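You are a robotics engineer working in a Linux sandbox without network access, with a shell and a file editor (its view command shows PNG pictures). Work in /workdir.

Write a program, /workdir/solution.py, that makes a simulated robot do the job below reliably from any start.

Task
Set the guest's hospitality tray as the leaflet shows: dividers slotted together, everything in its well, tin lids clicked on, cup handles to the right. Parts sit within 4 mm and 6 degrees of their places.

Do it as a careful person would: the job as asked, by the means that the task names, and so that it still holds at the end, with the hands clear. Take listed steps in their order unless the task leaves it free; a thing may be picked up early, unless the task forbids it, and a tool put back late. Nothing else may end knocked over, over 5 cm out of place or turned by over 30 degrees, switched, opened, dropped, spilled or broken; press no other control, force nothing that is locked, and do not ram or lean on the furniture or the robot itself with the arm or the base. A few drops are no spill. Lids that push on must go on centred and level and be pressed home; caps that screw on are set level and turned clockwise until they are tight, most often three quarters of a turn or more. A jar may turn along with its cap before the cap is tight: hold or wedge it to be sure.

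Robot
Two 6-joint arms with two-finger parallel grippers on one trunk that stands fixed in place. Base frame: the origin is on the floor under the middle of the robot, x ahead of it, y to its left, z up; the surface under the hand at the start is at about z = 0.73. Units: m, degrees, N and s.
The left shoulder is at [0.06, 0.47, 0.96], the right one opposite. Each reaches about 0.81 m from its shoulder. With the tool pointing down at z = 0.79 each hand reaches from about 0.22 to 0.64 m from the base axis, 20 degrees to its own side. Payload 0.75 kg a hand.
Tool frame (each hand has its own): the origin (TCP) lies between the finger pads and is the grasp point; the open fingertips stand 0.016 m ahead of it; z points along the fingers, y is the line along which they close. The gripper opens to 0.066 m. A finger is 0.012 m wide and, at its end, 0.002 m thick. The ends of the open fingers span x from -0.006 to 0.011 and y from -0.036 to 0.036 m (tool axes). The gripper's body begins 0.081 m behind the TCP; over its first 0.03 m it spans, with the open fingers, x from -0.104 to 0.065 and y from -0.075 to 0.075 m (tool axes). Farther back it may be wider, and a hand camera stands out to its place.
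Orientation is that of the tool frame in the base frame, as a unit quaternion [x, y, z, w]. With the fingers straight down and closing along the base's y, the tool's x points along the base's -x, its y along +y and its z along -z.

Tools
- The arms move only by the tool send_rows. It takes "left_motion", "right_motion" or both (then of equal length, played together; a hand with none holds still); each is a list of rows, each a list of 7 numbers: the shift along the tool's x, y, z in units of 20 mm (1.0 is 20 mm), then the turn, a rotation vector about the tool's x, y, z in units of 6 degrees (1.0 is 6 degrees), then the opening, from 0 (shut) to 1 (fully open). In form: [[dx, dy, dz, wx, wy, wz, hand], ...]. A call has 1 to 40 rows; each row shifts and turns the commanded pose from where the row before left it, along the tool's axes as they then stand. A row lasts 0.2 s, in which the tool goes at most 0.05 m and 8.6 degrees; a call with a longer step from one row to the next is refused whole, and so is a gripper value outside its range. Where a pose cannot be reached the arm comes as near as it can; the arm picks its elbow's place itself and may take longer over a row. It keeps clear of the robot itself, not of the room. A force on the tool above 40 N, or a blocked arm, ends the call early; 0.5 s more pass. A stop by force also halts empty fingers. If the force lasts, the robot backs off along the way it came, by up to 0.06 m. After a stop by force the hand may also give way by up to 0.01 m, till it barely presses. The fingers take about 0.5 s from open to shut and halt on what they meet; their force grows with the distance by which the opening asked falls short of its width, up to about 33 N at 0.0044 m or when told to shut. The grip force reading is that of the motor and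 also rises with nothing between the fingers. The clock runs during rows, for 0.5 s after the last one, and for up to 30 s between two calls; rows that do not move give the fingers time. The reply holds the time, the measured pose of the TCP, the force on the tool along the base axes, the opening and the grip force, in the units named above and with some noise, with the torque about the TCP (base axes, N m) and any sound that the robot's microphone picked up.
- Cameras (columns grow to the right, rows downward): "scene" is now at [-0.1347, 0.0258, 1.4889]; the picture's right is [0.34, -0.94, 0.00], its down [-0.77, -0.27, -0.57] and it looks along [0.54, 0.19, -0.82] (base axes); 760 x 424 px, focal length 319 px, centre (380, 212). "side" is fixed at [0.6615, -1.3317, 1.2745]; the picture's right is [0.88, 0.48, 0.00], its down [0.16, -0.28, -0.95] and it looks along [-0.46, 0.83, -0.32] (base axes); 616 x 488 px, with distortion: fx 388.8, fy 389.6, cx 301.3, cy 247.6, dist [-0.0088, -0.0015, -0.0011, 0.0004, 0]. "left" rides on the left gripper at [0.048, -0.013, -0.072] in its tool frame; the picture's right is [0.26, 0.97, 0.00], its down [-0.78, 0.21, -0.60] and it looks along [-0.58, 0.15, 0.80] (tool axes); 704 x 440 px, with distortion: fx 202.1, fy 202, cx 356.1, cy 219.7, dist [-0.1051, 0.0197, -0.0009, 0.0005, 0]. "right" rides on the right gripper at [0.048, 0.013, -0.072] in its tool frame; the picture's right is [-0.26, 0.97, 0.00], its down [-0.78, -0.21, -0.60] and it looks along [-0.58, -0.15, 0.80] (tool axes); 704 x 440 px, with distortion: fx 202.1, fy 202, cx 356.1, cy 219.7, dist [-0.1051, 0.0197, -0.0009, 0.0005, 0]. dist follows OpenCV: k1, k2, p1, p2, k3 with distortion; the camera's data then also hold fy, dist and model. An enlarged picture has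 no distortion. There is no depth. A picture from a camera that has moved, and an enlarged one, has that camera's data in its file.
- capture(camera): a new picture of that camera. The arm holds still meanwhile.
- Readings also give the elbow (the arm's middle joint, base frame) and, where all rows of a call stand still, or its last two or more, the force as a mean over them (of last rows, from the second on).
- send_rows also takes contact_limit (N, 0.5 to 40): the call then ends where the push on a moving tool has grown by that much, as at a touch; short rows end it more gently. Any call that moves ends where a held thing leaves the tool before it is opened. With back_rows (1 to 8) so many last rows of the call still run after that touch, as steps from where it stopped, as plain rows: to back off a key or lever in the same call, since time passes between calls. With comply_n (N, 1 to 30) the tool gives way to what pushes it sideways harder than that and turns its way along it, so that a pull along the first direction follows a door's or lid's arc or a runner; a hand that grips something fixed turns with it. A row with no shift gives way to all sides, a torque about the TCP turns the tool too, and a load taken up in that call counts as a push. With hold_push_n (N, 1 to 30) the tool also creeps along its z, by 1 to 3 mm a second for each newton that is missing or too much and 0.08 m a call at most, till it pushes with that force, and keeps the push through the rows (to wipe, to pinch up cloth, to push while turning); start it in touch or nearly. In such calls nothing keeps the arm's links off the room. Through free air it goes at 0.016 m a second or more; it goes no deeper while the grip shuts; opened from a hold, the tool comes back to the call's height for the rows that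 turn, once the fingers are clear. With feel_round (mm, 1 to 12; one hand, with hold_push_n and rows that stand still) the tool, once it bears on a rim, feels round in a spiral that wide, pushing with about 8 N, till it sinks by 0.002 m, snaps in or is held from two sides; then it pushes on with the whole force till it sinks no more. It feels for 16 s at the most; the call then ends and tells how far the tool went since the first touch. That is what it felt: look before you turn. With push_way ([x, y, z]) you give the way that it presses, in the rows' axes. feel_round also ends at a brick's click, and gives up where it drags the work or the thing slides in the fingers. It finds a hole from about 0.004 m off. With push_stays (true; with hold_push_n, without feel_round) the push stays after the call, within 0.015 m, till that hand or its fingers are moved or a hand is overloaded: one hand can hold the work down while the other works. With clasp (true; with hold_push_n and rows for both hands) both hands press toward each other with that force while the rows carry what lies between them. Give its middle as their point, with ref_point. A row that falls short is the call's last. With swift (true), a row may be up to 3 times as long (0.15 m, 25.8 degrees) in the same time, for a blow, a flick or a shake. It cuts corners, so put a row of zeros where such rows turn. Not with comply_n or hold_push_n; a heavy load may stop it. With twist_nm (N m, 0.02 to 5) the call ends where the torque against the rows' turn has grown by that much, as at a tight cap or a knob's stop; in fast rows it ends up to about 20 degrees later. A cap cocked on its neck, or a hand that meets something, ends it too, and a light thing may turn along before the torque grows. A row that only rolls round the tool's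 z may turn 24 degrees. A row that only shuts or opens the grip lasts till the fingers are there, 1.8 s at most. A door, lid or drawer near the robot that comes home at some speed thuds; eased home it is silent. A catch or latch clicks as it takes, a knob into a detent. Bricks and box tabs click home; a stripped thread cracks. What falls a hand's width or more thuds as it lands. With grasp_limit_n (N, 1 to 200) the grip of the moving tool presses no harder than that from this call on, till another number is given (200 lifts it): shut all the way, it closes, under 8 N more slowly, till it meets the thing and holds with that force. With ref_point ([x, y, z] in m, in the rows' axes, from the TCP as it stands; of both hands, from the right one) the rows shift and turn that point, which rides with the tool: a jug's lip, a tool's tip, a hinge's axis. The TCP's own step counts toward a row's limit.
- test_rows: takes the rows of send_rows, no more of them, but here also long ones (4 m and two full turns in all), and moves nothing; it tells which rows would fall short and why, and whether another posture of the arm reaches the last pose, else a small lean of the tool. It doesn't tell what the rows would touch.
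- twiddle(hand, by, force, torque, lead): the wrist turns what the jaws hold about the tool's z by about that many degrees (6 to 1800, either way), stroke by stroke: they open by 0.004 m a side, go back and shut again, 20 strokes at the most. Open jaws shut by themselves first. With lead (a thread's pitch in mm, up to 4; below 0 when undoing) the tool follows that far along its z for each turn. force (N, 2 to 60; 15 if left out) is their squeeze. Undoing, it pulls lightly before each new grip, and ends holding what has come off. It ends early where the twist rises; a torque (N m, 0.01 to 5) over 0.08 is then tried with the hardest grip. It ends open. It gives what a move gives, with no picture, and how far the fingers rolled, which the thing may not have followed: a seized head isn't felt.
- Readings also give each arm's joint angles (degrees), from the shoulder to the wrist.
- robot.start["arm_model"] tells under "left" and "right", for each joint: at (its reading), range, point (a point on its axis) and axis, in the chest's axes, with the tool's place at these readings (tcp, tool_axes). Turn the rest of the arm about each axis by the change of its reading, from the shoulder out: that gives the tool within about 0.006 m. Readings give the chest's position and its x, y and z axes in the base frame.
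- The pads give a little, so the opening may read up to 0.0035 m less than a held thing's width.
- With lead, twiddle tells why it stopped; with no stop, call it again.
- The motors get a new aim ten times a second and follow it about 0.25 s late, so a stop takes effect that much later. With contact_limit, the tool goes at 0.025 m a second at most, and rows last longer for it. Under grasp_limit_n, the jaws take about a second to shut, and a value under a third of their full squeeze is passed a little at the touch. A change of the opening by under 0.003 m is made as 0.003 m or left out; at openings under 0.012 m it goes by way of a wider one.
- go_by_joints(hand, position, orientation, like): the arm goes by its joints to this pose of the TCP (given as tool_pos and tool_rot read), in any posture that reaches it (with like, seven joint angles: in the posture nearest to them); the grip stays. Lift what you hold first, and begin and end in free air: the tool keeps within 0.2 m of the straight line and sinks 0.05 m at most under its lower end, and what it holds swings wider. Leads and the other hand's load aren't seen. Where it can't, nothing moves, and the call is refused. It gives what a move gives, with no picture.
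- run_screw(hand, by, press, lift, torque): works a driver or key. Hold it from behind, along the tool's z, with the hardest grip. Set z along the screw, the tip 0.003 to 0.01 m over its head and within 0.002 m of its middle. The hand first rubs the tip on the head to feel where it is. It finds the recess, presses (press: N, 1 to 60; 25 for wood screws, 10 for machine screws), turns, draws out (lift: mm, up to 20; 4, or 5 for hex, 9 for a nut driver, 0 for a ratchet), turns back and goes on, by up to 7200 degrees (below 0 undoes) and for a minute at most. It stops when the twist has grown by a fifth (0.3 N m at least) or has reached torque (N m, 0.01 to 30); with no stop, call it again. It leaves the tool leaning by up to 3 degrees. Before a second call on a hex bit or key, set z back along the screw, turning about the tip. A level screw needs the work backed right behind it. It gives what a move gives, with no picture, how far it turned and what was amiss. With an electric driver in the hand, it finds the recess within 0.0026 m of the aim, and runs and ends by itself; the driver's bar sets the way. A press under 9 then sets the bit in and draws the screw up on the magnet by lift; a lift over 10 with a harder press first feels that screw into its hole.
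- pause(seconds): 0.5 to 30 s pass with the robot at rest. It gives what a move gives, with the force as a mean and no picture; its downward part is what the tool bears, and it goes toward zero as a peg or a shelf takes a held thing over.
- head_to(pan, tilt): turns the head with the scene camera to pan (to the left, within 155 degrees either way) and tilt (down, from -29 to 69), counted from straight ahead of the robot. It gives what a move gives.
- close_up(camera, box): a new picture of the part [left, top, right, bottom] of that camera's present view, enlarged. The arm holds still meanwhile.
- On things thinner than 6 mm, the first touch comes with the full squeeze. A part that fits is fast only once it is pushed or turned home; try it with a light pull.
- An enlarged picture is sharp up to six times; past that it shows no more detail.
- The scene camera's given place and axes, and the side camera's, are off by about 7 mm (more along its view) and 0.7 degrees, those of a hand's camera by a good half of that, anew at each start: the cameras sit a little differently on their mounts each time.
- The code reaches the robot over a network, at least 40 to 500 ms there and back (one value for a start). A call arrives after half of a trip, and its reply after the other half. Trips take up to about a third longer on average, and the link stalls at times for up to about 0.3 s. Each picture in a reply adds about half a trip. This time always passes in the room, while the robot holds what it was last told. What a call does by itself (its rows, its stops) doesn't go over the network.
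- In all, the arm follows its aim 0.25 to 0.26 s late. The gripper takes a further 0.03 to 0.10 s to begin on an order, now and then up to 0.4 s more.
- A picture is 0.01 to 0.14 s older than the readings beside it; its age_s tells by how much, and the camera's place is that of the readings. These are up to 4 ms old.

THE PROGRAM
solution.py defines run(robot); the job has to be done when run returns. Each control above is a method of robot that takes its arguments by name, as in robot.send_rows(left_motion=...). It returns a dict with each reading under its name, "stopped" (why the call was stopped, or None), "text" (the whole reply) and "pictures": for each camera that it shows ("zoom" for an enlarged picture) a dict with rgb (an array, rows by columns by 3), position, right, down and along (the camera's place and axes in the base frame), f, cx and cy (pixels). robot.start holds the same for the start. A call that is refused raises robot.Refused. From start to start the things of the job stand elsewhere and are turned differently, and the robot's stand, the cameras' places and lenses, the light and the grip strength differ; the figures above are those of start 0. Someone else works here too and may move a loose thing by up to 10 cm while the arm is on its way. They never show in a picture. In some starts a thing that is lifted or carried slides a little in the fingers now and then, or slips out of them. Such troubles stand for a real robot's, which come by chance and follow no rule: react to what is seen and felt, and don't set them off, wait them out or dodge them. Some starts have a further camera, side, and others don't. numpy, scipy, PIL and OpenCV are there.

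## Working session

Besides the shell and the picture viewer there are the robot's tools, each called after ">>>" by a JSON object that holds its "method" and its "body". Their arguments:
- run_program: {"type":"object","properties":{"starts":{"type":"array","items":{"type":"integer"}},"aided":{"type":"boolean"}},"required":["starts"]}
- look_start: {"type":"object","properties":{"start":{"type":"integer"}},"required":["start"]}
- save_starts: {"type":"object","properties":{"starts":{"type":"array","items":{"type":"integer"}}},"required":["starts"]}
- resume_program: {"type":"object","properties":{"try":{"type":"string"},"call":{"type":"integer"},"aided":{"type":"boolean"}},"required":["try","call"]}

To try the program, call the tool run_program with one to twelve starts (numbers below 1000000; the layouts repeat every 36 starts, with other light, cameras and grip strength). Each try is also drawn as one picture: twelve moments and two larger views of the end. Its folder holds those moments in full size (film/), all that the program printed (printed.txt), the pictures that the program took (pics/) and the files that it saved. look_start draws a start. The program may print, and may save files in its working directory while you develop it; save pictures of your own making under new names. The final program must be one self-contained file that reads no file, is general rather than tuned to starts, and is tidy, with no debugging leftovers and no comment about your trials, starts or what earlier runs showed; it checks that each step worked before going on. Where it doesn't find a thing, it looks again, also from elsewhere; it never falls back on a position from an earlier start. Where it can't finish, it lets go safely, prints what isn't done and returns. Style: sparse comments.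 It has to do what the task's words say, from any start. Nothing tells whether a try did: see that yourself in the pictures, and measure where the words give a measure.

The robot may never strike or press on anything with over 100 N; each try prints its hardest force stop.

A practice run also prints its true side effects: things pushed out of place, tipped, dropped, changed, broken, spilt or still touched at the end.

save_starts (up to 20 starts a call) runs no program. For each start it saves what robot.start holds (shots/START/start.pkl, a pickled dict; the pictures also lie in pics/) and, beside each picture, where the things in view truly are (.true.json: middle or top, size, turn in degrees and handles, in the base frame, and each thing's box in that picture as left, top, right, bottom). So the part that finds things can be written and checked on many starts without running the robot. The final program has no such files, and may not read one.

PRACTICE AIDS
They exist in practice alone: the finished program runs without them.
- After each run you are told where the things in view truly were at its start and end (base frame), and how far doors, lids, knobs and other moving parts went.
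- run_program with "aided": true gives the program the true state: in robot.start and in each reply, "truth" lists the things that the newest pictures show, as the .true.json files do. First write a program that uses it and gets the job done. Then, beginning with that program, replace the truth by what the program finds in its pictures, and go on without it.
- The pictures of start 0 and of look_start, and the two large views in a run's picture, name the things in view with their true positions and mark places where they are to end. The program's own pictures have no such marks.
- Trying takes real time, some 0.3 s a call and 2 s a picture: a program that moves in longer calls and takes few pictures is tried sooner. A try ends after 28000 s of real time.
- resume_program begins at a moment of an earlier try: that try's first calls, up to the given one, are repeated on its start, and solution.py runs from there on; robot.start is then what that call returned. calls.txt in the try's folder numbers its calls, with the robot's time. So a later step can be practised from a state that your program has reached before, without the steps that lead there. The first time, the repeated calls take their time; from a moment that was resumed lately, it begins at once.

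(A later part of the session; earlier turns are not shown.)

>>> {"method": "run_program", "body": {"starts": [1,2,5,7,8,10,13,14,16,21,22,29]}}

```text
start 1: the program ran to its end; ended at 17 s after 16 calls; force stops 0; side effects: none; picture: runs/028_start1/film.png
truly, at the start (base frame, m): hospitality tray middle [0.412, 0.018, 0.743], turned -91.0 degrees; long divider middle [0.571, -0.002, 0.751], turned -83.0 degrees; short divider middle [0.455, -0.205, 0.751], turned 7.0 degrees; strong coffee capsule middle [0.402, -0.402, 0.744], turned -178.0 degrees; strong coffee capsule middle [0.299, -0.383, 0.744], turned -99.0 degrees; mild coffee capsule middle [0.328, -0.291, 0.744], turned -52.0 degrees; mild coffee capsule middle [0.599, -0.208, 0.744], turned 6.0 degrees; milk portion middle [0.356, -0.469, 0.743], turned 5.0 degrees; milk portion middle [0.464, -0.454, 0.743], turned 108.0 degrees; green tea tin middle [0.643, -0.33, 0.76], turned 74.0 degrees; breakfast tea tin middle [0.565, -0.344, 0.76], turned -107.0 degrees; sugar bowl middle [0.648, 0.423, 0.753], turned 11.0 degrees; sugar bowl lid middle [0.542, 0.49, 0.744], turned 130.0 degrees; saucer middle [0.349, 0.318, 0.74], turned -97.0 degrees; coffee cup middle [0.477, 0.25, 0.758], turned -4.0 degrees; saucer middle [0.361, 0.526, 0.74], turned -96.0 degrees
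truly, at the end (base frame, m): hospitality tray middle [0.412, 0.018, 0.743], turned -91.0 degrees; long divider middle [0.571, -0.002, 0.751], turned -83.0 degrees; short divider middle [0.455, -0.205, 0.751], turned 7.0 degrees; strong coffee capsule middle [0.402, -0.402, 0.744], turned -178.0 degrees; strong coffee capsule middle [0.299, -0.383, 0.744], turned -99.0 degrees; mild coffee capsule middle [0.328, -0.291, 0.744], turned -52.0 degrees; mild coffee capsule middle [0.599, -0.208, 0.744], turned 6.0 degrees; milk portion middle [0.356, -0.469, 0.743], turned 5.0 degrees; milk portion middle [0.464, -0.454, 0.743], turned 108.0 degrees; green tea tin middle [0.643, -0.33, 0.76], turned 74.0 degrees; breakfast tea tin middle [0.565, -0.344, 0.76], turned -107.0 degrees; sugar bowl middle [0.648, 0.423, 0.753], turned 11.0 degrees; sugar bowl lid middle [0.542, 0.49, 0.744], turned 130.0 degrees; saucer middle [0.349, 0.318, 0.74], turned -97.0 degrees; coffee cup middle [0.477, 0.25, 0.758], turned -4.0 degrees; saucer middle [0.361, 0.526, 0.74], turned -96.0 degrees

start 2: the program ran to its end; ended at 16 s after 16 calls; force stops 0; side effects: none; picture: runs/028_start2/film.png
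truly, at the start (base frame, m): hospitality tray middle [0.385, 0.016, 0.743], turned 95.0 degrees; long divider middle [0.578, 0.011, 0.751], turned -89.0 degrees; short divider middle [0.411, -0.208, 0.751], turned -2.0 degrees; strong coffee capsule middle [0.286, -0.276, 0.744], turned 117.0 degrees; strong coffee capsule middle [0.706, -0.25, 0.744], turned 98.0 degrees; mild coffee capsule middle [0.607, -0.265, 0.744], turned 56.0 degrees; mild coffee capsule middle [0.403, -0.267, 0.744], turned 24.0 degrees; milk portion middle [0.304, -0.348, 0.743], turned 27.0 degrees; milk portion middle [0.366, -0.334, 0.743], turned 3.0 degrees; green tea tin middle [0.538, -0.423, 0.76], turned -68.0 degrees; breakfast tea tin middle [0.532, -0.327, 0.76], turned 75.0 degrees; sugar bowl middle [0.619, 0.478, 0.753], turned 124.0 degrees; sugar bowl lid middle [0.456, 0.461, 0.744], turned -148.0 degrees; saucer middle [0.35, 0.296, 0.74], turned -89.0 degrees; coffee cup middle [0.483, 0.262, 0.758], turned 10.0 degrees; saucer middle [0.341, 0.465, 0.74], turned -89.0 degrees
truly, at the end (base frame, m): hospitality tray middle [0.385, 0.016, 0.743], turned 95.0 degrees; long divider middle [0.578, 0.011, 0.751], turned -89.0 degrees; short divider middle [0.411, -0.208, 0.751], turned -2.0 degrees; strong coffee capsule middle [0.286, -0.276, 0.744], turned 117.0 degrees; strong coffee capsule middle [0.706, -0.25, 0.744], turned 98.0 degrees; mild coffee capsule middle [0.607, -0.265, 0.744], turned 56.0 degrees; mild coffee capsule middle [0.403, -0.267, 0.744], turned 24.0 degrees; milk portion middle [0.304, -0.348, 0.743], turned 27.0 degrees; milk portion middle [0.366, -0.334, 0.743], turned 3.0 degrees; green tea tin middle [0.538, -0.423, 0.76], turned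 -68.0 degrees; breakfast tea tin middle [0.532, -0.327, 0.76], turned 75.0 degrees; sugar bowl middle [0.619, 0.478, 0.753], turned 124.0 degrees; sugar bowl lid middle [0.456, 0.461, 0.744], turned -148.0 degrees; saucer middle [0.35, 0.296, 0.74], turned -89.0 degrees; coffee cup middle [0.483, 0.262, 0.758], turned 10.0 degrees; saucer middle [0.341, 0.465, 0.74], turned -89.0 degrees

start 5: the program ran to its end; ended at 18 s after 16 calls; force stops 0; side effects: none; picture: runs/028_start5/film.png
truly, at the start (base frame, m): hospitality tray middle [0.436, 0.009, 0.743], turned -89.0 degrees; long divider middle [0.583, 0.025, 0.751], turned -90.0 degrees; short divider middle [0.402, -0.214, 0.751], turned -1.0 degrees; strong coffee capsule middle [0.349, -0.462, 0.744], turned 61.0 degrees; strong coffee capsule middle [0.607, -0.438, 0.744], turned 120.0 degrees; mild coffee capsule middle [0.641, -0.311, 0.744], turned -136.0 degrees; mild coffee capsule middle [0.273, -0.432, 0.744], turned 155.0 degrees; milk portion middle [0.358, -0.323, 0.743], turned -141.0 degrees; milk portion middle [0.662, -0.229, 0.743], turned -151.0 degrees; green tea tin middle [0.532, -0.36, 0.76], turned -78.0 degrees; breakfast tea tin middle [0.529, -0.276, 0.76], turned -98.0 degrees; sugar bowl middle [0.634, 0.444, 0.753], turned 84.0 degrees; sugar bowl lid middle [0.545, 0.469, 0.744], turned 177.0 degrees; saucer middle [0.332, 0.292, 0.74], turned -90.0 degrees; coffee cup middle [0.514, 0.265, 0.758], turned 1.0 degrees; saucer middle [0.33, 0.529, 0.74], turned 173.0 degrees
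truly, at the end (base frame, m): hospitality tray middle [0.436, 0.009, 0.743], turned -89.0 degrees; long divider middle [0.583, 0.025, 0.751], turned -90.0 degrees; short divider middle [0.402, -0.214, 0.751], turned -1.0 degrees; strong coffee capsule middle [0.349, -0.462, 0.744], turned 61.0 degrees; strong coffee capsule middle [0.607, -0.438, 0.744], turned 120.0 degrees; mild coffee capsule middle [0.641, -0.311, 0.744], turned -136.0 degrees; mild coffee capsule middle [0.273, -0.432, 0.744], turned 155.0 degrees; milk portion middle [0.358, -0.323, 0.743], turned -141.0 degrees; milk portion middle [0.662, -0.229, 0.743], turned -151.0 degrees; green tea tin middle [0.532, -0.36, 0.76], turned -78.0 degrees; breakfast tea tin middle [0.529, -0.276, 0.76], turned -98.0 degrees; sugar bowl middle [0.634, 0.444, 0.753], turned 84.0 degrees; sugar bowl lid middle [0.545, 0.469, 0.744], turned 177.0 degrees; saucer middle [0.332, 0.292, 0.74], turned -90.0 degrees; coffee cup middle [0.514, 0.265, 0.758], turned 1.0 degrees; saucer middle [0.33, 0.529, 0.74], turned 173.0 degrees

start 7: the program ran to its end; ended at 21 s after 16 calls; force stops 0; side effects: none; picture: runs/028_start7/film.png
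truly, at the start (base frame, m): hospitality tray middle [0.462, -0.035, 0.743], turned -93.0 degrees; long divider middle [0.628, -0.011, 0.751], turned -96.0 degrees; short divider middle [0.463, -0.257, 0.751], turned 0.0 degrees; strong coffee capsule middle [0.385, -0.34, 0.744], turned 127.0 degrees; strong coffee capsule middle [0.406, -0.473, 0.744], turned 53.0 degrees; mild coffee capsule middle [0.442, -0.407, 0.744], turned 171.0 degrees; mild coffee capsule middle [0.676, -0.336, 0.744], turned -15.0 degrees; milk portion middle [0.666, -0.266, 0.743], turned -178.0 degrees; milk portion middle [0.328, -0.418, 0.743], turned 25.0 degrees; green tea tin middle [0.678, -0.45, 0.76], turned 41.0 degrees; breakfast tea tin middle [0.6, -0.357, 0.76], turned -62.0 degrees; sugar bowl middle [0.718, 0.282, 0.753], turned -2.0 degrees; sugar bowl lid middle [0.611, 0.394, 0.744], turned -92.0 degrees; saucer middle [0.391, 0.395, 0.74], turned 175.0 degrees; coffee cup middle [0.544, 0.211, 0.758], turned 9.0 degrees; saucer middle [0.759, 0.424, 0.74], turned -118.0 degrees
truly, at the end (base frame, m): hospitality tray middle [0.462, -0.035, 0.743], turned -93.0 degrees; long divider middle [0.628, -0.011, 0.751], turned -96.0 degrees; short divider middle [0.463, -0.257, 0.751], turned 0.0 degrees; strong coffee capsule middle [0.385, -0.34, 0.744], turned 127.0 degrees; strong coffee capsule middle [0.406, -0.473, 0.744], turned 53.0 degrees; mild coffee capsule middle [0.442, -0.407, 0.744], turned 171.0 degrees; mild coffee capsule middle [0.676, -0.336, 0.744], turned -15.0 degrees; milk portion middle [0.666, -0.266, 0.743], turned -178.0 degrees; milk portion middle [0.328, -0.418, 0.743], turned 25.0 degrees; green tea tin middle [0.678, -0.45, 0.76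], turned 41.0 degrees; breakfast tea tin middle [0.6, -0.357, 0.76], turned -62.0 degrees; sugar bowl middle [0.718, 0.282, 0.753], turned -2.0 degrees; sugar bowl lid middle [0.611, 0.394, 0.744], turned -92.0 degrees; saucer middle [0.391, 0.395, 0.74], turned 175.0 degrees; coffee cup middle [0.544, 0.211, 0.758], turned 9.0 degrees; saucer middle [0.759, 0.424, 0.74], turned -118.0 degrees

start 8: the program ran to its end; ended at 17 s after 17 calls; force stops 0; side effects: none; picture: runs/028_start8/film.png
truly, at the start (base frame, m): hospitality tray middle [0.424, 0.014, 0.743], turned -86.0 degrees; long divider middle [0.594, 0.017, 0.751], turned -91.0 degrees; short divider middle [0.413, -0.207, 0.751], turned 0.0 degrees; strong coffee capsule middle [0.266, -0.054, 0.744], turned 14.0 degrees; strong coffee capsule middle [0.664, -0.293, 0.744], turned -44.0 degrees; mild coffee capsule middle [0.591, -0.262, 0.744], turned -171.0 degrees; mild coffee capsule middle [0.308, -0.385, 0.744], turned -41.0 degrees; milk portion middle [0.548, -0.361, 0.743], turned 100.0 degrees; milk portion middle [0.627, -0.447, 0.743], turned -159.0 degrees; green tea tin middle [0.539, -0.43, 0.76], turned 94.0 degrees; breakfast tea tin middle [0.451, -0.345, 0.76], turned -99.0 degrees; sugar bowl middle [0.655, 0.494, 0.753], turned 94.0 degrees; sugar bowl lid middle [0.493, 0.499, 0.744], turned -30.0 degrees; saucer middle [0.348, 0.305, 0.74], turned 83.0 degrees; coffee cup middle [0.483, 0.262, 0.758], turned 10.0 degrees; saucer middle [0.376, 0.482, 0.74], turned 0.0 degrees
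truly, at the end (base frame, m): hospitality tray middle [0.424, 0.014, 0.743], turned -86.0 degrees; long divider middle [0.594, 0.017, 0.751], turned -91.0 degrees; short divider middle [0.413, -0.207, 0.751], turned 0.0 degrees; strong coffee capsule middle [0.266, -0.054, 0.744], turned 14.0 degrees; strong coffee capsule middle [0.664, -0.293, 0.744], turned -44.0 degrees; mild coffee capsule middle [0.591, -0.262, 0.744], turned -171.0 degrees; mild coffee capsule middle [0.308, -0.385, 0.744], turned -41.0 degrees; milk portion middle [0.548, -0.361, 0.743], turned 100.0 degrees; milk portion middle [0.627, -0.447, 0.743], turned -159.0 degrees; green tea tin middle [0.539, -0.43, 0.76], turned 94.0 degrees; breakfast tea tin middle [0.451, -0.345, 0.76], turned -99.0 degrees; sugar bowl middle [0.655, 0.494, 0.753], turned 94.0 degrees; sugar bowl lid middle [0.493, 0.499, 0.744], turned -30.0 degrees; saucer middle [0.348, 0.305, 0.74], turned 83.0 degrees; coffee cup middle [0.483, 0.262, 0.758], turned 10.0 degrees; saucer middle [0.376, 0.482, 0.74], turned 0.0 degrees

start 10: the program ran to its end; ended at 16 s after 16 calls; force stops 0; side effects: none; picture: runs/028_start10/film.png
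truly, at the start (base frame, m): hospitality tray middle [0.445, 0.077, 0.743], turned -88.0 degrees; long divider middle [0.628, 0.041, 0.751], turned -81.0 degrees; short divider middle [0.489, -0.156, 0.751], turned -5.0 degrees; strong coffee capsule middle [0.372, -0.231, 0.744], turned -22.0 degrees; strong coffee capsule middle [0.463, -0.337, 0.744], turned -151.0 degrees; mild coffee capsule middle [0.693, -0.257, 0.744], turned -103.0 degrees; mild coffee capsule middle [0.364, -0.348, 0.744], turned -53.0 degrees; milk portion middle [0.31, -0.42, 0.743], turned 129.0 degrees; milk portion middle [0.464, -0.398, 0.743], turned 34.0 degrees; green tea tin middle [0.579, -0.312, 0.76], turned -116.0 degrees; breakfast tea tin middle [0.615, -0.208, 0.76], turned -95.0 degrees; sugar bowl middle [0.655, 0.438, 0.753], turned 115.0 degrees; sugar bowl lid middle [0.616, 0.55, 0.744], turned -78.0 degrees; saucer middle [0.375, 0.372, 0.74], turned -93.0 degrees; coffee cup middle [0.53, 0.31, 0.758], turned 10.0 degrees; saucer middle [0.4, 0.551, 0.74], turned -78.0 degrees
truly, at the end (base frame, m): hospitality tray middle [0.445, 0.077, 0.743], turned -88.0 degrees; long divider middle [0.628, 0.041, 0.751], turned -81.0 degrees; short divider middle [0.489, -0.156, 0.751], turned -5.0 degrees; strong coffee capsule middle [0.372, -0.231, 0.744], turned -22.0 degrees; strong coffee capsule middle [0.463, -0.337, 0.744], turned -151.0 degrees; mild coffee capsule middle [0.693, -0.257, 0.744], turned -103.0 degrees; mild coffee capsule middle [0.364, -0.348, 0.744], turned -53.0 degrees; milk portion middle [0.31, -0.42, 0.743], turned 129.0 degrees; milk portion middle [0.464, -0.398, 0.743], turned 34.0 degrees; green tea tin middle [0.579, -0.312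, 0.76], turned -116.0 degrees; breakfast tea tin middle [0.615, -0.208, 0.76], turned -95.0 degrees; sugar bowl middle [0.655, 0.438, 0.753], turned 115.0 degrees; sugar bowl lid middle [0.616, 0.55, 0.744], turned -78.0 degrees; saucer middle [0.375, 0.372, 0.74], turned -93.0 degrees; coffee cup middle [0.53, 0.31, 0.758], turned 10.0 degrees; saucer middle [0.4, 0.551, 0.74], turned -78.0 degrees

start 13: the program ran to its end; ended at 16 s after 16 calls; force stops 0; side effects: none; picture: runs/028_start13/film.png
truly, at the start (base frame, m): hospitality tray middle [0.361, 0.018, 0.743], turned -91.0 degrees; long divider middle [0.535, 0.005, 0.751], turned -79.0 degrees; short divider middle [0.363, -0.207, 0.751], turned 0.0 degrees; strong coffee capsule middle [0.33, -0.3, 0.744], turned -81.0 degrees; strong coffee capsule middle [0.29, -0.396, 0.744], turned 69.0 degrees; mild coffee capsule middle [0.376, -0.426, 0.744], turned -150.0 degrees; mild coffee capsule middle [0.273, -0.262, 0.744], turned -146.0 degrees; milk portion middle [0.4, -0.355, 0.743], turned -119.0 degrees; milk portion middle [0.622, -0.273, 0.743], turned 15.0 degrees; green tea tin middle [0.466, -0.357, 0.76], turned -105.0 degrees; breakfast tea tin middle [0.478, -0.252, 0.76], turned -91.0 degrees; sugar bowl middle [0.532, 0.451, 0.753], turned -135.0 degrees; sugar bowl lid middle [0.411, 0.497, 0.744], turned -172.0 degrees; saucer middle [0.294, 0.288, 0.74], turned -75.0 degrees; coffee cup middle [0.431, 0.265, 0.758], turned 4.0 degrees; saucer middle [0.248, 0.476, 0.74], turned 117.0 degrees
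truly, at the end (base frame, m): hospitality tray middle [0.361, 0.018, 0.743], turned -91.0 degrees; long divider middle [0.535, 0.005, 0.751], turned -79.0 degrees; short divider middle [0.363, -0.207, 0.751], turned 0.0 degrees; strong coffee capsule middle [0.33, -0.3, 0.744], turned -81.0 degrees; strong coffee capsule middle [0.29, -0.396, 0.744], turned 69.0 degrees; mild coffee capsule middle [0.376, -0.426, 0.744], turned -150.0 degrees; mild coffee capsule middle [0.273, -0.262, 0.744], turned -146.0 degrees; milk portion middle [0.4, -0.355, 0.743], turned -119.0 degrees; milk portion middle [0.622, -0.273, 0.743], turned 15.0 degrees; green tea tin middle [0.466, -0.357, 0.76], turned -105.0 degrees; breakfast tea tin middle [0.478, -0.252, 0.76], turned -91.0 degrees; sugar bowl middle [0.532, 0.451, 0.753], turned -135.0 degrees; sugar bowl lid middle [0.411, 0.497, 0.744], turned -172.0 degrees; saucer middle [0.294, 0.288, 0.74], turned -75.0 degrees; coffee cup middle [0.431, 0.265, 0.758], turned 4.0 degrees; saucer middle [0.248, 0.476, 0.74], turned 117.0 degrees

start 14: the program ran to its end; ended at 18 s after 16 calls; force stops 0; side effects: none; picture: runs/028_start14/film.png
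truly, at the start (base frame, m): hospitality tray middle [0.43, 0.118, 0.743], turned -92.0 degrees; long divider middle [0.593, 0.179, 0.751], turned -88.0 degrees; short divider middle [0.416, -0.1, 0.751], turned -3.0 degrees; strong coffee capsule middle [0.41, -0.251, 0.744], turned 112.0 degrees; strong coffee capsule middle [0.276, 0.064, 0.744], turned -102.0 degrees; mild coffee capsule middle [0.652, -0.249, 0.744], turned 50.0 degrees; mild coffee capsule middle [0.531, -0.337, 0.744], turned -50.0 degrees; milk portion middle [0.374, -0.357, 0.743], turned -38.0 degrees; milk portion middle [0.302, -0.183, 0.743], turned 101.0 degrees; green tea tin middle [0.563, -0.235, 0.76], turned -82.0 degrees; breakfast tea tin middle [0.575, -0.143, 0.76], turned 170.0 degrees; sugar bowl middle [0.475, 0.641, 0.753], turned -176.0 degrees; sugar bowl lid middle [0.473, 0.432, 0.744], turned -170.0 degrees; saucer middle [0.313, 0.389, 0.74], turned -165.0 degrees; coffee cup middle [0.465, 0.346, 0.758], turned -1.0 degrees; saucer middle [0.356, 0.571, 0.74], turned -101.0 degrees
truly, at the end (base frame, m): hospitality tray middle [0.43, 0.118, 0.743], turned -92.0 degrees; long divider middle [0.593, 0.179, 0.751], turned -88.0 degrees; short divider middle [0.416, -0.1, 0.751], turned -3.0 degrees; strong coffee capsule middle [0.41, -0.251, 0.744], turned 112.0 degrees; strong coffee capsule middle [0.276, 0.064, 0.744], turned -102.0 degrees; mild coffee capsule middle [0.652, -0.249, 0.744], turned 50.0 degrees; mild coffee capsule middle [0.531, -0.337, 0.744], turned -50.0 degrees; milk portion middle [0.374, -0.357, 0.743], turned -38.0 degrees; milk portion middle [0.302, -0.183, 0.743], turned 101.0 degrees; green tea tin middle [0.563, -0.235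, 0.76], turned -82.0 degrees; breakfast tea tin middle [0.575, -0.143, 0.76], turned 170.0 degrees; sugar bowl middle [0.475, 0.641, 0.753], turned -176.0 degrees; sugar bowl lid middle [0.473, 0.432, 0.744], turned -170.0 degrees; saucer middle [0.313, 0.389, 0.74], turned -165.0 degrees; coffee cup middle [0.465, 0.346, 0.758], turned -1.0 degrees; saucer middle [0.356, 0.571, 0.74], turned -101.0 degrees

start 16: the program ran to its end; ended at 23 s after 18 calls; force stops 0; side effects: none; picture: runs/028_start16/film.png
truly, at the start (base frame, m): hospitality tray middle [0.34, -0.089, 0.743], turned -90.0 degrees; long divider middle [0.546, -0.111, 0.751], turned -91.0 degrees; short divider middle [0.356, -0.304, 0.751], turned 0.0 degrees; strong coffee capsule middle [0.299, -0.374, 0.744], turned -178.0 degrees; strong coffee capsule middle [0.34, -0.461, 0.744], turned 64.0 degrees; mild coffee capsule middle [0.502, -0.533, 0.744], turned 49.0 degrees; mild coffee capsule middle [0.561, -0.335, 0.744], turned 89.0 degrees; milk portion middle [0.27, -0.509, 0.743], turned -132.0 degrees; milk portion middle [0.546, -0.416, 0.743], turned 142.0 degrees; green tea tin middle [0.48, -0.445, 0.76], turned -11.0 degrees; breakfast tea tin middle [0.475, -0.361, 0.76], turned -91.0 degrees; sugar bowl middle [0.54, 0.366, 0.753], turned 10.0 degrees; sugar bowl lid middle [0.432, 0.362, 0.744], turned -86.0 degrees; saucer middle [0.304, 0.171, 0.74], turned -83.0 degrees; coffee cup middle [0.428, 0.146, 0.758], turned 14.0 degrees; saucer middle [0.294, 0.318, 0.74], turned -110.0 degrees
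truly, at the end (base frame, m): hospitality tray middle [0.34, -0.089, 0.743], turned -90.0 degrees; long divider middle [0.546, -0.111, 0.751], turned -91.0 degrees; short divider middle [0.356, -0.304, 0.751], turned 0.0 degrees; strong coffee capsule middle [0.299, -0.374, 0.744], turned -178.0 degrees; strong coffee capsule middle [0.34, -0.461, 0.744], turned 64.0 degrees; mild coffee capsule middle [0.502, -0.533, 0.744], turned 49.0 degrees; mild coffee capsule middle [0.561, -0.335, 0.744], turned 89.0 degrees; milk portion middle [0.27, -0.509, 0.743], turned -132.0 degrees; milk portion middle [0.546, -0.416, 0.743], turned 142.0 degrees; green tea tin middle [0.48, -0.445, 0.76], turned -11.0 degrees; breakfast tea tin middle [0.475, -0.361, 0.76], turned -91.0 degrees; sugar bowl middle [0.54, 0.366, 0.753], turned 10.0 degrees; sugar bowl lid middle [0.432, 0.362, 0.744], turned -86.0 degrees; saucer middle [0.304, 0.171, 0.74], turned -83.0 degrees; coffee cup middle [0.428, 0.146, 0.758], turned 14.0 degrees; saucer middle [0.294, 0.318, 0.74], turned -110.0 degrees

start 21: the program ran to its end; ended at 18 s after 16 calls; force stops 0; side effects: none; picture: runs/028_start21/film.png
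truly, at the start (base frame, m): hospitality tray middle [0.374, -0.029, 0.743], turned -92.0 degrees; long divider middle [0.536, 0.0, 0.751], turned -85.0 degrees; short divider middle [0.362, -0.256, 0.751], turned 8.0 degrees; strong coffee capsule middle [0.267, -0.504, 0.744], turned 54.0 degrees; strong coffee capsule middle [0.662, -0.325, 0.744], turned 7.0 degrees; mild coffee capsule middle [0.332, -0.488, 0.744], turned 80.0 degrees; mild coffee capsule middle [0.596, -0.361, 0.744], turned -37.0 degrees; milk portion middle [0.295, -0.323, 0.743], turned -13.0 degrees; milk portion middle [0.487, -0.471, 0.743], turned 36.0 degrees; green tea tin middle [0.49, -0.386, 0.76], turned -91.0 degrees; breakfast tea tin middle [0.525, -0.261, 0.76], turned -36.0 degrees; sugar bowl middle [0.61, 0.441, 0.753], turned 137.0 degrees; sugar bowl lid middle [0.471, 0.429, 0.744], turned -125.0 degrees; saucer middle [0.29, 0.266, 0.74], turned 102.0 degrees; coffee cup middle [0.433, 0.212, 0.758], turned 10.0 degrees; saucer middle [0.237, 0.41, 0.74], turned 5.0 degrees
truly, at the end (base frame, m): hospitality tray middle [0.374, -0.029, 0.743], turned -92.0 degrees; long divider middle [0.536, 0.0, 0.751], turned -85.0 degrees; short divider middle [0.362, -0.256, 0.751], turned 8.0 degrees; strong coffee capsule middle [0.267, -0.504, 0.744], turned 54.0 degrees; strong coffee capsule middle [0.662, -0.325, 0.744], turned 7.0 degrees; mild coffee capsule middle [0.332, -0.488, 0.744], turned 80.0 degrees; mild coffee capsule middle [0.596, -0.361, 0.744], turned -37.0 degrees; milk portion middle [0.295, -0.323, 0.743], turned -13.0 degrees; milk portion middle [0.487, -0.471, 0.743], turned 36.0 degrees; green tea tin middle [0.49, -0.386, 0.76], turned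 -91.0 degrees; breakfast tea tin middle [0.525, -0.261, 0.76], turned -36.0 degrees; sugar bowl middle [0.61, 0.441, 0.753], turned 137.0 degrees; sugar bowl lid middle [0.471, 0.429, 0.744], turned -125.0 degrees; saucer middle [0.29, 0.266, 0.74], turned 102.0 degrees; coffee cup middle [0.433, 0.212, 0.758], turned 10.0 degrees; saucer middle [0.237, 0.41, 0.74], turned 5.0 degrees

start 22: the program ran to its end; ended at 15 s after 16 calls; force stops 0; side effects: none; picture: runs/028_start22/film.png
truly, at the start (base frame, m): hospitality tray middle [0.415, 0.026, 0.743], turned -92.0 degrees; long divider middle [0.588, 0.037, 0.751], turned -89.0 degrees; short divider middle [0.368, -0.219, 0.751], turned -20.0 degrees; strong coffee capsule middle [0.459, -0.332, 0.744], turned 142.0 degrees; strong coffee capsule middle [0.382, -0.306, 0.744], turned 118.0 degrees; mild coffee capsule middle [0.363, -0.366, 0.744], turned 87.0 degrees; mild coffee capsule middle [0.296, -0.468, 0.744], turned -97.0 degrees; milk portion middle [0.289, -0.366, 0.743], turned -135.0 degrees; milk portion middle [0.389, -0.444, 0.743], turned -174.0 degrees; green tea tin middle [0.688, -0.412, 0.76], turned -135.0 degrees; breakfast tea tin middle [0.565, -0.24, 0.76], turned -147.0 degrees; sugar bowl middle [0.72, 0.442, 0.753], turned 14.0 degrees; sugar bowl lid middle [0.473, 0.43, 0.744], turned -89.0 degrees; saucer middle [0.34, 0.342, 0.74], turned 127.0 degrees; coffee cup middle [0.472, 0.265, 0.758], turned 4.0 degrees; saucer middle [0.437, 0.53, 0.74], turned -93.0 degrees
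truly, at the end (base frame, m): hospitality tray middle [0.415, 0.026, 0.743], turned -92.0 degrees; long divider middle [0.588, 0.037, 0.751], turned -89.0 degrees; short divider middle [0.368, -0.219, 0.751], turned -20.0 degrees; strong coffee capsule middle [0.459, -0.332, 0.744], turned 142.0 degrees; strong coffee capsule middle [0.382, -0.306, 0.744], turned 118.0 degrees; mild coffee capsule middle [0.363, -0.366, 0.744], turned 87.0 degrees; mild coffee capsule middle [0.296, -0.468, 0.744], turned -97.0 degrees; milk portion middle [0.289, -0.366, 0.743], turned -135.0 degrees; milk portion middle [0.389, -0.444, 0.743], turned -174.0 degrees; green tea tin middle [0.688, -0.412, 0.76], turned -135.0 degrees; breakfast tea tin middle [0.565, -0.24, 0.76], turned -147.0 degrees; sugar bowl middle [0.72, 0.442, 0.753], turned 14.0 degrees; sugar bowl lid middle [0.473, 0.43, 0.744], turned -89.0 degrees; saucer middle [0.34, 0.342, 0.74], turned 127.0 degrees; coffee cup middle [0.472, 0.265, 0.758], turned 4.0 degrees; saucer middle [0.437, 0.53, 0.74], turned -93.0 degrees

start 29: the program ran to its end; ended at 16 s after 16 calls; force stops 0; side effects: none; picture: runs/028_start29/film.png
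truly, at the start (base frame, m): hospitality tray middle [0.391, 0.117, 0.743], turned -90.0 degrees; long divider middle [0.559, 0.063, 0.751], turned -93.0 degrees; short divider middle [0.386, -0.103, 0.751], turned -2.0 degrees; strong coffee capsule middle [0.275, -0.159, 0.744], turned 125.0 degrees; strong coffee capsule middle [0.297, -0.273, 0.744], turned 132.0 degrees; mild coffee capsule middle [0.345, -0.37, 0.744], turned -134.0 degrees; mild coffee capsule middle [0.383, -0.292, 0.744], turned -141.0 degrees; milk portion middle [0.585, -0.326, 0.743], turned 164.0 degrees; milk portion middle [0.332, -0.2, 0.743], turned 92.0 degrees; green tea tin middle [0.651, -0.224, 0.76], turned -99.0 degrees; breakfast tea tin middle [0.556, -0.159, 0.76], turned -64.0 degrees; sugar bowl middle [0.698, 0.386, 0.753], turned -58.0 degrees; sugar bowl lid middle [0.59, 0.485, 0.744], turned -101.0 degrees; saucer middle [0.343, 0.402, 0.74], turned -96.0 degrees; coffee cup middle [0.47, 0.359, 0.758], turned -12.0 degrees; saucer middle [0.308, 0.558, 0.74], turned 113.0 degrees
truly, at the end (base frame, m): hospitality tray middle [0.391, 0.117, 0.743], turned -90.0 degrees; long divider middle [0.559, 0.063, 0.751], turned -93.0 degrees; short divider middle [0.386, -0.103, 0.751], turned -2.0 degrees; strong coffee capsule middle [0.275, -0.159, 0.744], turned 125.0 degrees; strong coffee capsule middle [0.297, -0.273, 0.744], turned 132.0 degrees; mild coffee capsule middle [0.345, -0.37, 0.744], turned -134.0 degrees; mild coffee capsule middle [0.383, -0.292, 0.744], turned -141.0 degrees; milk portion middle [0.585, -0.326, 0.743], turned 164.0 degrees; milk portion middle [0.332, -0.2, 0.743], turned 92.0 degrees; green tea tin middle [0.651, -0.224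, 0.76], turned -99.0 degrees; breakfast tea tin middle [0.556, -0.159, 0.76], turned -64.0 degrees; sugar bowl middle [0.698, 0.386, 0.753], turned -58.0 degrees; sugar bowl lid middle [0.59, 0.485, 0.744], turned -101.0 degrees; saucer middle [0.343, 0.402, 0.74], turned -96.0 degrees; coffee cup middle [0.47, 0.359, 0.758], turned -12.0 degrees; saucer middle [0.308, 0.558, 0.74], turned 113.0 degrees
```

```bash
cd /workdir; for d in runs/028_*; do echo $d $(cat $d/out.txt | tr '\n' ' '); done; ls runs/028_start1
```

```text
runs/028_start1 straight c2 err [ 0.01 -0.19 -0.9 -0. -0.06 -0.02] F [-5.8 10. -6.7] w 66.1 travel c4 left [ 259.9 700.1 1030. ] err [ 0.57 0.11 0.91 0.24 -0.06 -0.27] straight c6 err [ 0.09 0.37 -1.27 -0.12 0.15 0.01] F [-7.7 -5.6 -5.6] w 66.1 travel c8 right [ 259.9 -699.9 1030. ] err [ 0.56 0.45 1.1 -0.13 -0.16 0.03] MISSING [] ['leaflet', 'long divider', 'short divider'] END real 33 cpu 7 start 9806 calls 16
runs/028_start10 straight c2 err [ 0.32 -0.23 0.52 -0.14 -0.19 -0.05] F [-0.1 0.1 -3.8] w 66.0 travel c4 left [ 259.9 700.1 1029.8] err [ 0.52 -0.68 0.18 0.14 -0.08 -0.17] straight c6 err [-0. 0.19 -1.39 -0.01 0.01 0. ] F [ -6.7 -10.6 -6.5] w 66.0 travel c8 right [ 259.9 -699.9 1029.8] err [ 1.31 0.2 1.89 -0.32 -0.36 0.17] MISSING [] ['leaflet', 'long divider', 'short divider'] END real 31 cpu 6 start 9766 calls 16
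runs/028_start13 straight c2 err [-0.03 0.05 -1.43 -0.1 -0.12 -0.01] F [-6.9 8.8 -6.1] w 66.1 travel c4 left [ 259.9 700. 1029.9] err [ 0.95 0.59 1.67 0.24 -0.23 0.05] straight c6 err [-0.33 -0.09 1.2 -0.02 -0.08 0.03] F [ 1.3 -0.3 -5.4] w 66.1 travel c8 right [ 259.9 -700. 1029.9] err [ 0.87 0.29 0.38 -0.31 -0.28 0.27] MISSING [] ['leaflet', 'long divider', 'short divider'] END real 28 cpu 6 start 9766 calls 16
runs/028_start14 straight c2 err [ 0.17 0.33 -1.13 0.1 0.03 0.07] F [-7.7 5.4 -5.8] w 66.1 travel c4 left [ 260. 699.9 1030. ] err [ 0.29 0.17 1.01 0.43 -0.22 -0.14] straight c6 err [ 0.15 -0.33 -1.48 -0.16 0.08 -0.07] F [ -9.1 -14.2 -6.7] w 66.1 travel c8 right [ 260. -700.1 1030. ] err [ 1.13 -0.62 1.31 -0.14 -0.07 0.36] MISSING [] ['leaflet', 'long divider', 'short divider'] END real 31 cpu 6 start 9766 calls 16
runs/028_start16 straight c2 err [-4.96 9.74 3.53 -0.96 -0.46 0.09] F [ 5.1 -8.5 1.7] w 65.9 travel c5 left [ 260. 700.1 1030. ] err [ 2.05 0.9 -1.41 -0.5 0.38 -0.17] straight c7 err [ 0.3 0.04 -0.3 -0.05 0.13 -0.03] F [ 1.1 0.4 -4.5] w 65.9 travel c10 right [ 260. -699.9 1030. ] err [-0.08 0.67 -0.09 -0.15 0.17 0.15] MISSING [] ['leaflet', 'long divider', 'short divider'] END real 32 cpu 6 start 9847 calls 18
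runs/028_start2 straight c2 err [-0.1 -0.13 -0.32 0.19 0.04 -0.02] F [-5.2 9.5 -6.2] w 66.0 travel c4 left [ 260. 700. 1029.9] err [ 0.33 0.08 0.61 0.06 -0.03 -0.05] straight c6 err [ 0.04 0.3 -0.77 -0.13 0.21 0.01] F [-0.2 0.7 -4.2] w 66.0 travel c8 right [ 260. -700. 1029.9] err [ 0.54 0.29 0.21 -0.1 -0.04 0.32] MISSING [] ['leaflet', 'long divider', 'short divider'] END real 27 cpu 6 start 9843 calls 16
runs/028_start21 straight c2 err [ 0.3 0.29 -0.25 0.07 -0.06 0.02] F [-5.7 10.8 -6.2] w 66.1 travel c4 left [ 260.1 700. 1030. ] err [ 0.57 -0.22 0.17 0.25 -0.22 -0.3 ] straight c6 err [ 0.42 0.33 -0.81 -0.04 0.04 0.09] F [ 0.8 1.5 -5.4] w 66.1 travel c8 right [ 260.1 -700. 1030. ] err [ 0.47 0.62 -0.09 -0.12 0.04 0.04] MISSING [] ['leaflet', 'long divider', 'short divider'] END real 28 cpu 6 start 9849 calls 16
runs/028_start22 straight c2 err [ 0.53 -0.44 -2.28 -0. -0.05 0. ] F [-3.5 4.4 -4.6] w 65.9 travel c4 left [ 260. 700. 1029.9] err [ 0.73 -1.07 0.72 0.19 -0.27 -0.17] straight c6 err [ 0.22 0.12 0.5 -0.01 0.01 -0. ] F [-0.9 -0.1 -6. ] w 65.9 travel c8 right [ 260. -700. 1029.9] err [-0.48 -0.41 0.88 -0.47 -0.18 0.14] MISSING [] ['leaflet', 'long divider', 'short divider'] END real 33 cpu 7 start 9807 calls 16
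runs/028_start29 straight c2 err [-0.04 -0.35 0.28 -0.14 -0.2 -0.08] F [ 0.1 1.2 -5.2] w 66.0 travel c4 left [ 260. 700. 1030.] err [ 1.11 0.23 0.16 0.22 -0.21 -0.04] straight c6 err [ 0.43 0.11 -0.39 -0.02 0.03 -0.02] F [-0.8 -0.8 -5.6] w 66.0 travel c8 right [ 260. -700. 1030.] err [ 1.02 -0.02 0.51 -0.1 0.07 0.25] MISSING [] ['leaflet', 'long divider', 'short divider'] END real 27 cpu 6 start 9845 calls 16
runs/028_start5 straight c2 err [ 0.27 -0.08 -0.43 0.06 0.05 0.01] F [-7.1 10.8 -5.8] w 65.9 travel c4 left [ 259.9 700. 1030.2] err [ 1.12 0.41 0.09 0.22 0.14 -0.08] straight c6 err [ 0.19 0.38 -0.62 0.03 -0.02 0. ] F [-7.5 -9.6 -4.4] w 65.9 travel c8 right [ 259.9 -700. 1030.2] err [ 0.96 -0.21 1.11 -0.24 -0.18 -0.01] MISSING [] ['leaflet', 'long divider', 'short divider'] END real 35 cpu 7 start 9806 calls 16
runs/028_start7 straight c2 err [ 0.28 -0.47 0.07 -0.2 -0.15 -0. ] F [-7.4 12.1 -5.8] w 65.9 travel c4 left [ 259.9 700.1 1030.1] err [ 0.39 -0.31 -0.36 0.03 0.16 -0.29] straight c6 err [-0.41 -0.03 0.11 0.03 -0.02 -0.06] F [-0.1 0.2 -4.7] w 65.9 travel c8 right [ 259.9 -699.9 1030.1] err [ 0.6 -0.13 0.23 -0.13 -0.02 0.19] MISSING [] ['leaflet', 'long divider', 'short divider'] END real 33 cpu 6 start 9767 calls 16
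runs/028_start8 straight c2 err [ 0.68 0.1 0.32 -0.02 -0.03 0.08] F [-0.5 -0.9 -5.1] w 66.1 travel c4 left [ 259.9 699.9 1030. ] err [ 0.51 -0.12 0.29 0.12 -0.1 -0.23] straight c6 err [ 0.21 -0.12 0.3 -0.07 0.09 -0.02] F [ 0. -0.1 -5.7] w 66.1 travel c9 right [ 259.9 -700.1 1030. ] err [ 0.68 0.8 0.78 -0.22 -0.32 0.03] MISSING [] ['leaflet', 'long divider', 'short divider'] END real 33 cpu 7 start 9807 calls 17
calls.txt
film
film.png
out.txt
pano.pkl
pics
printed.txt
solution.py
world.pkl
```

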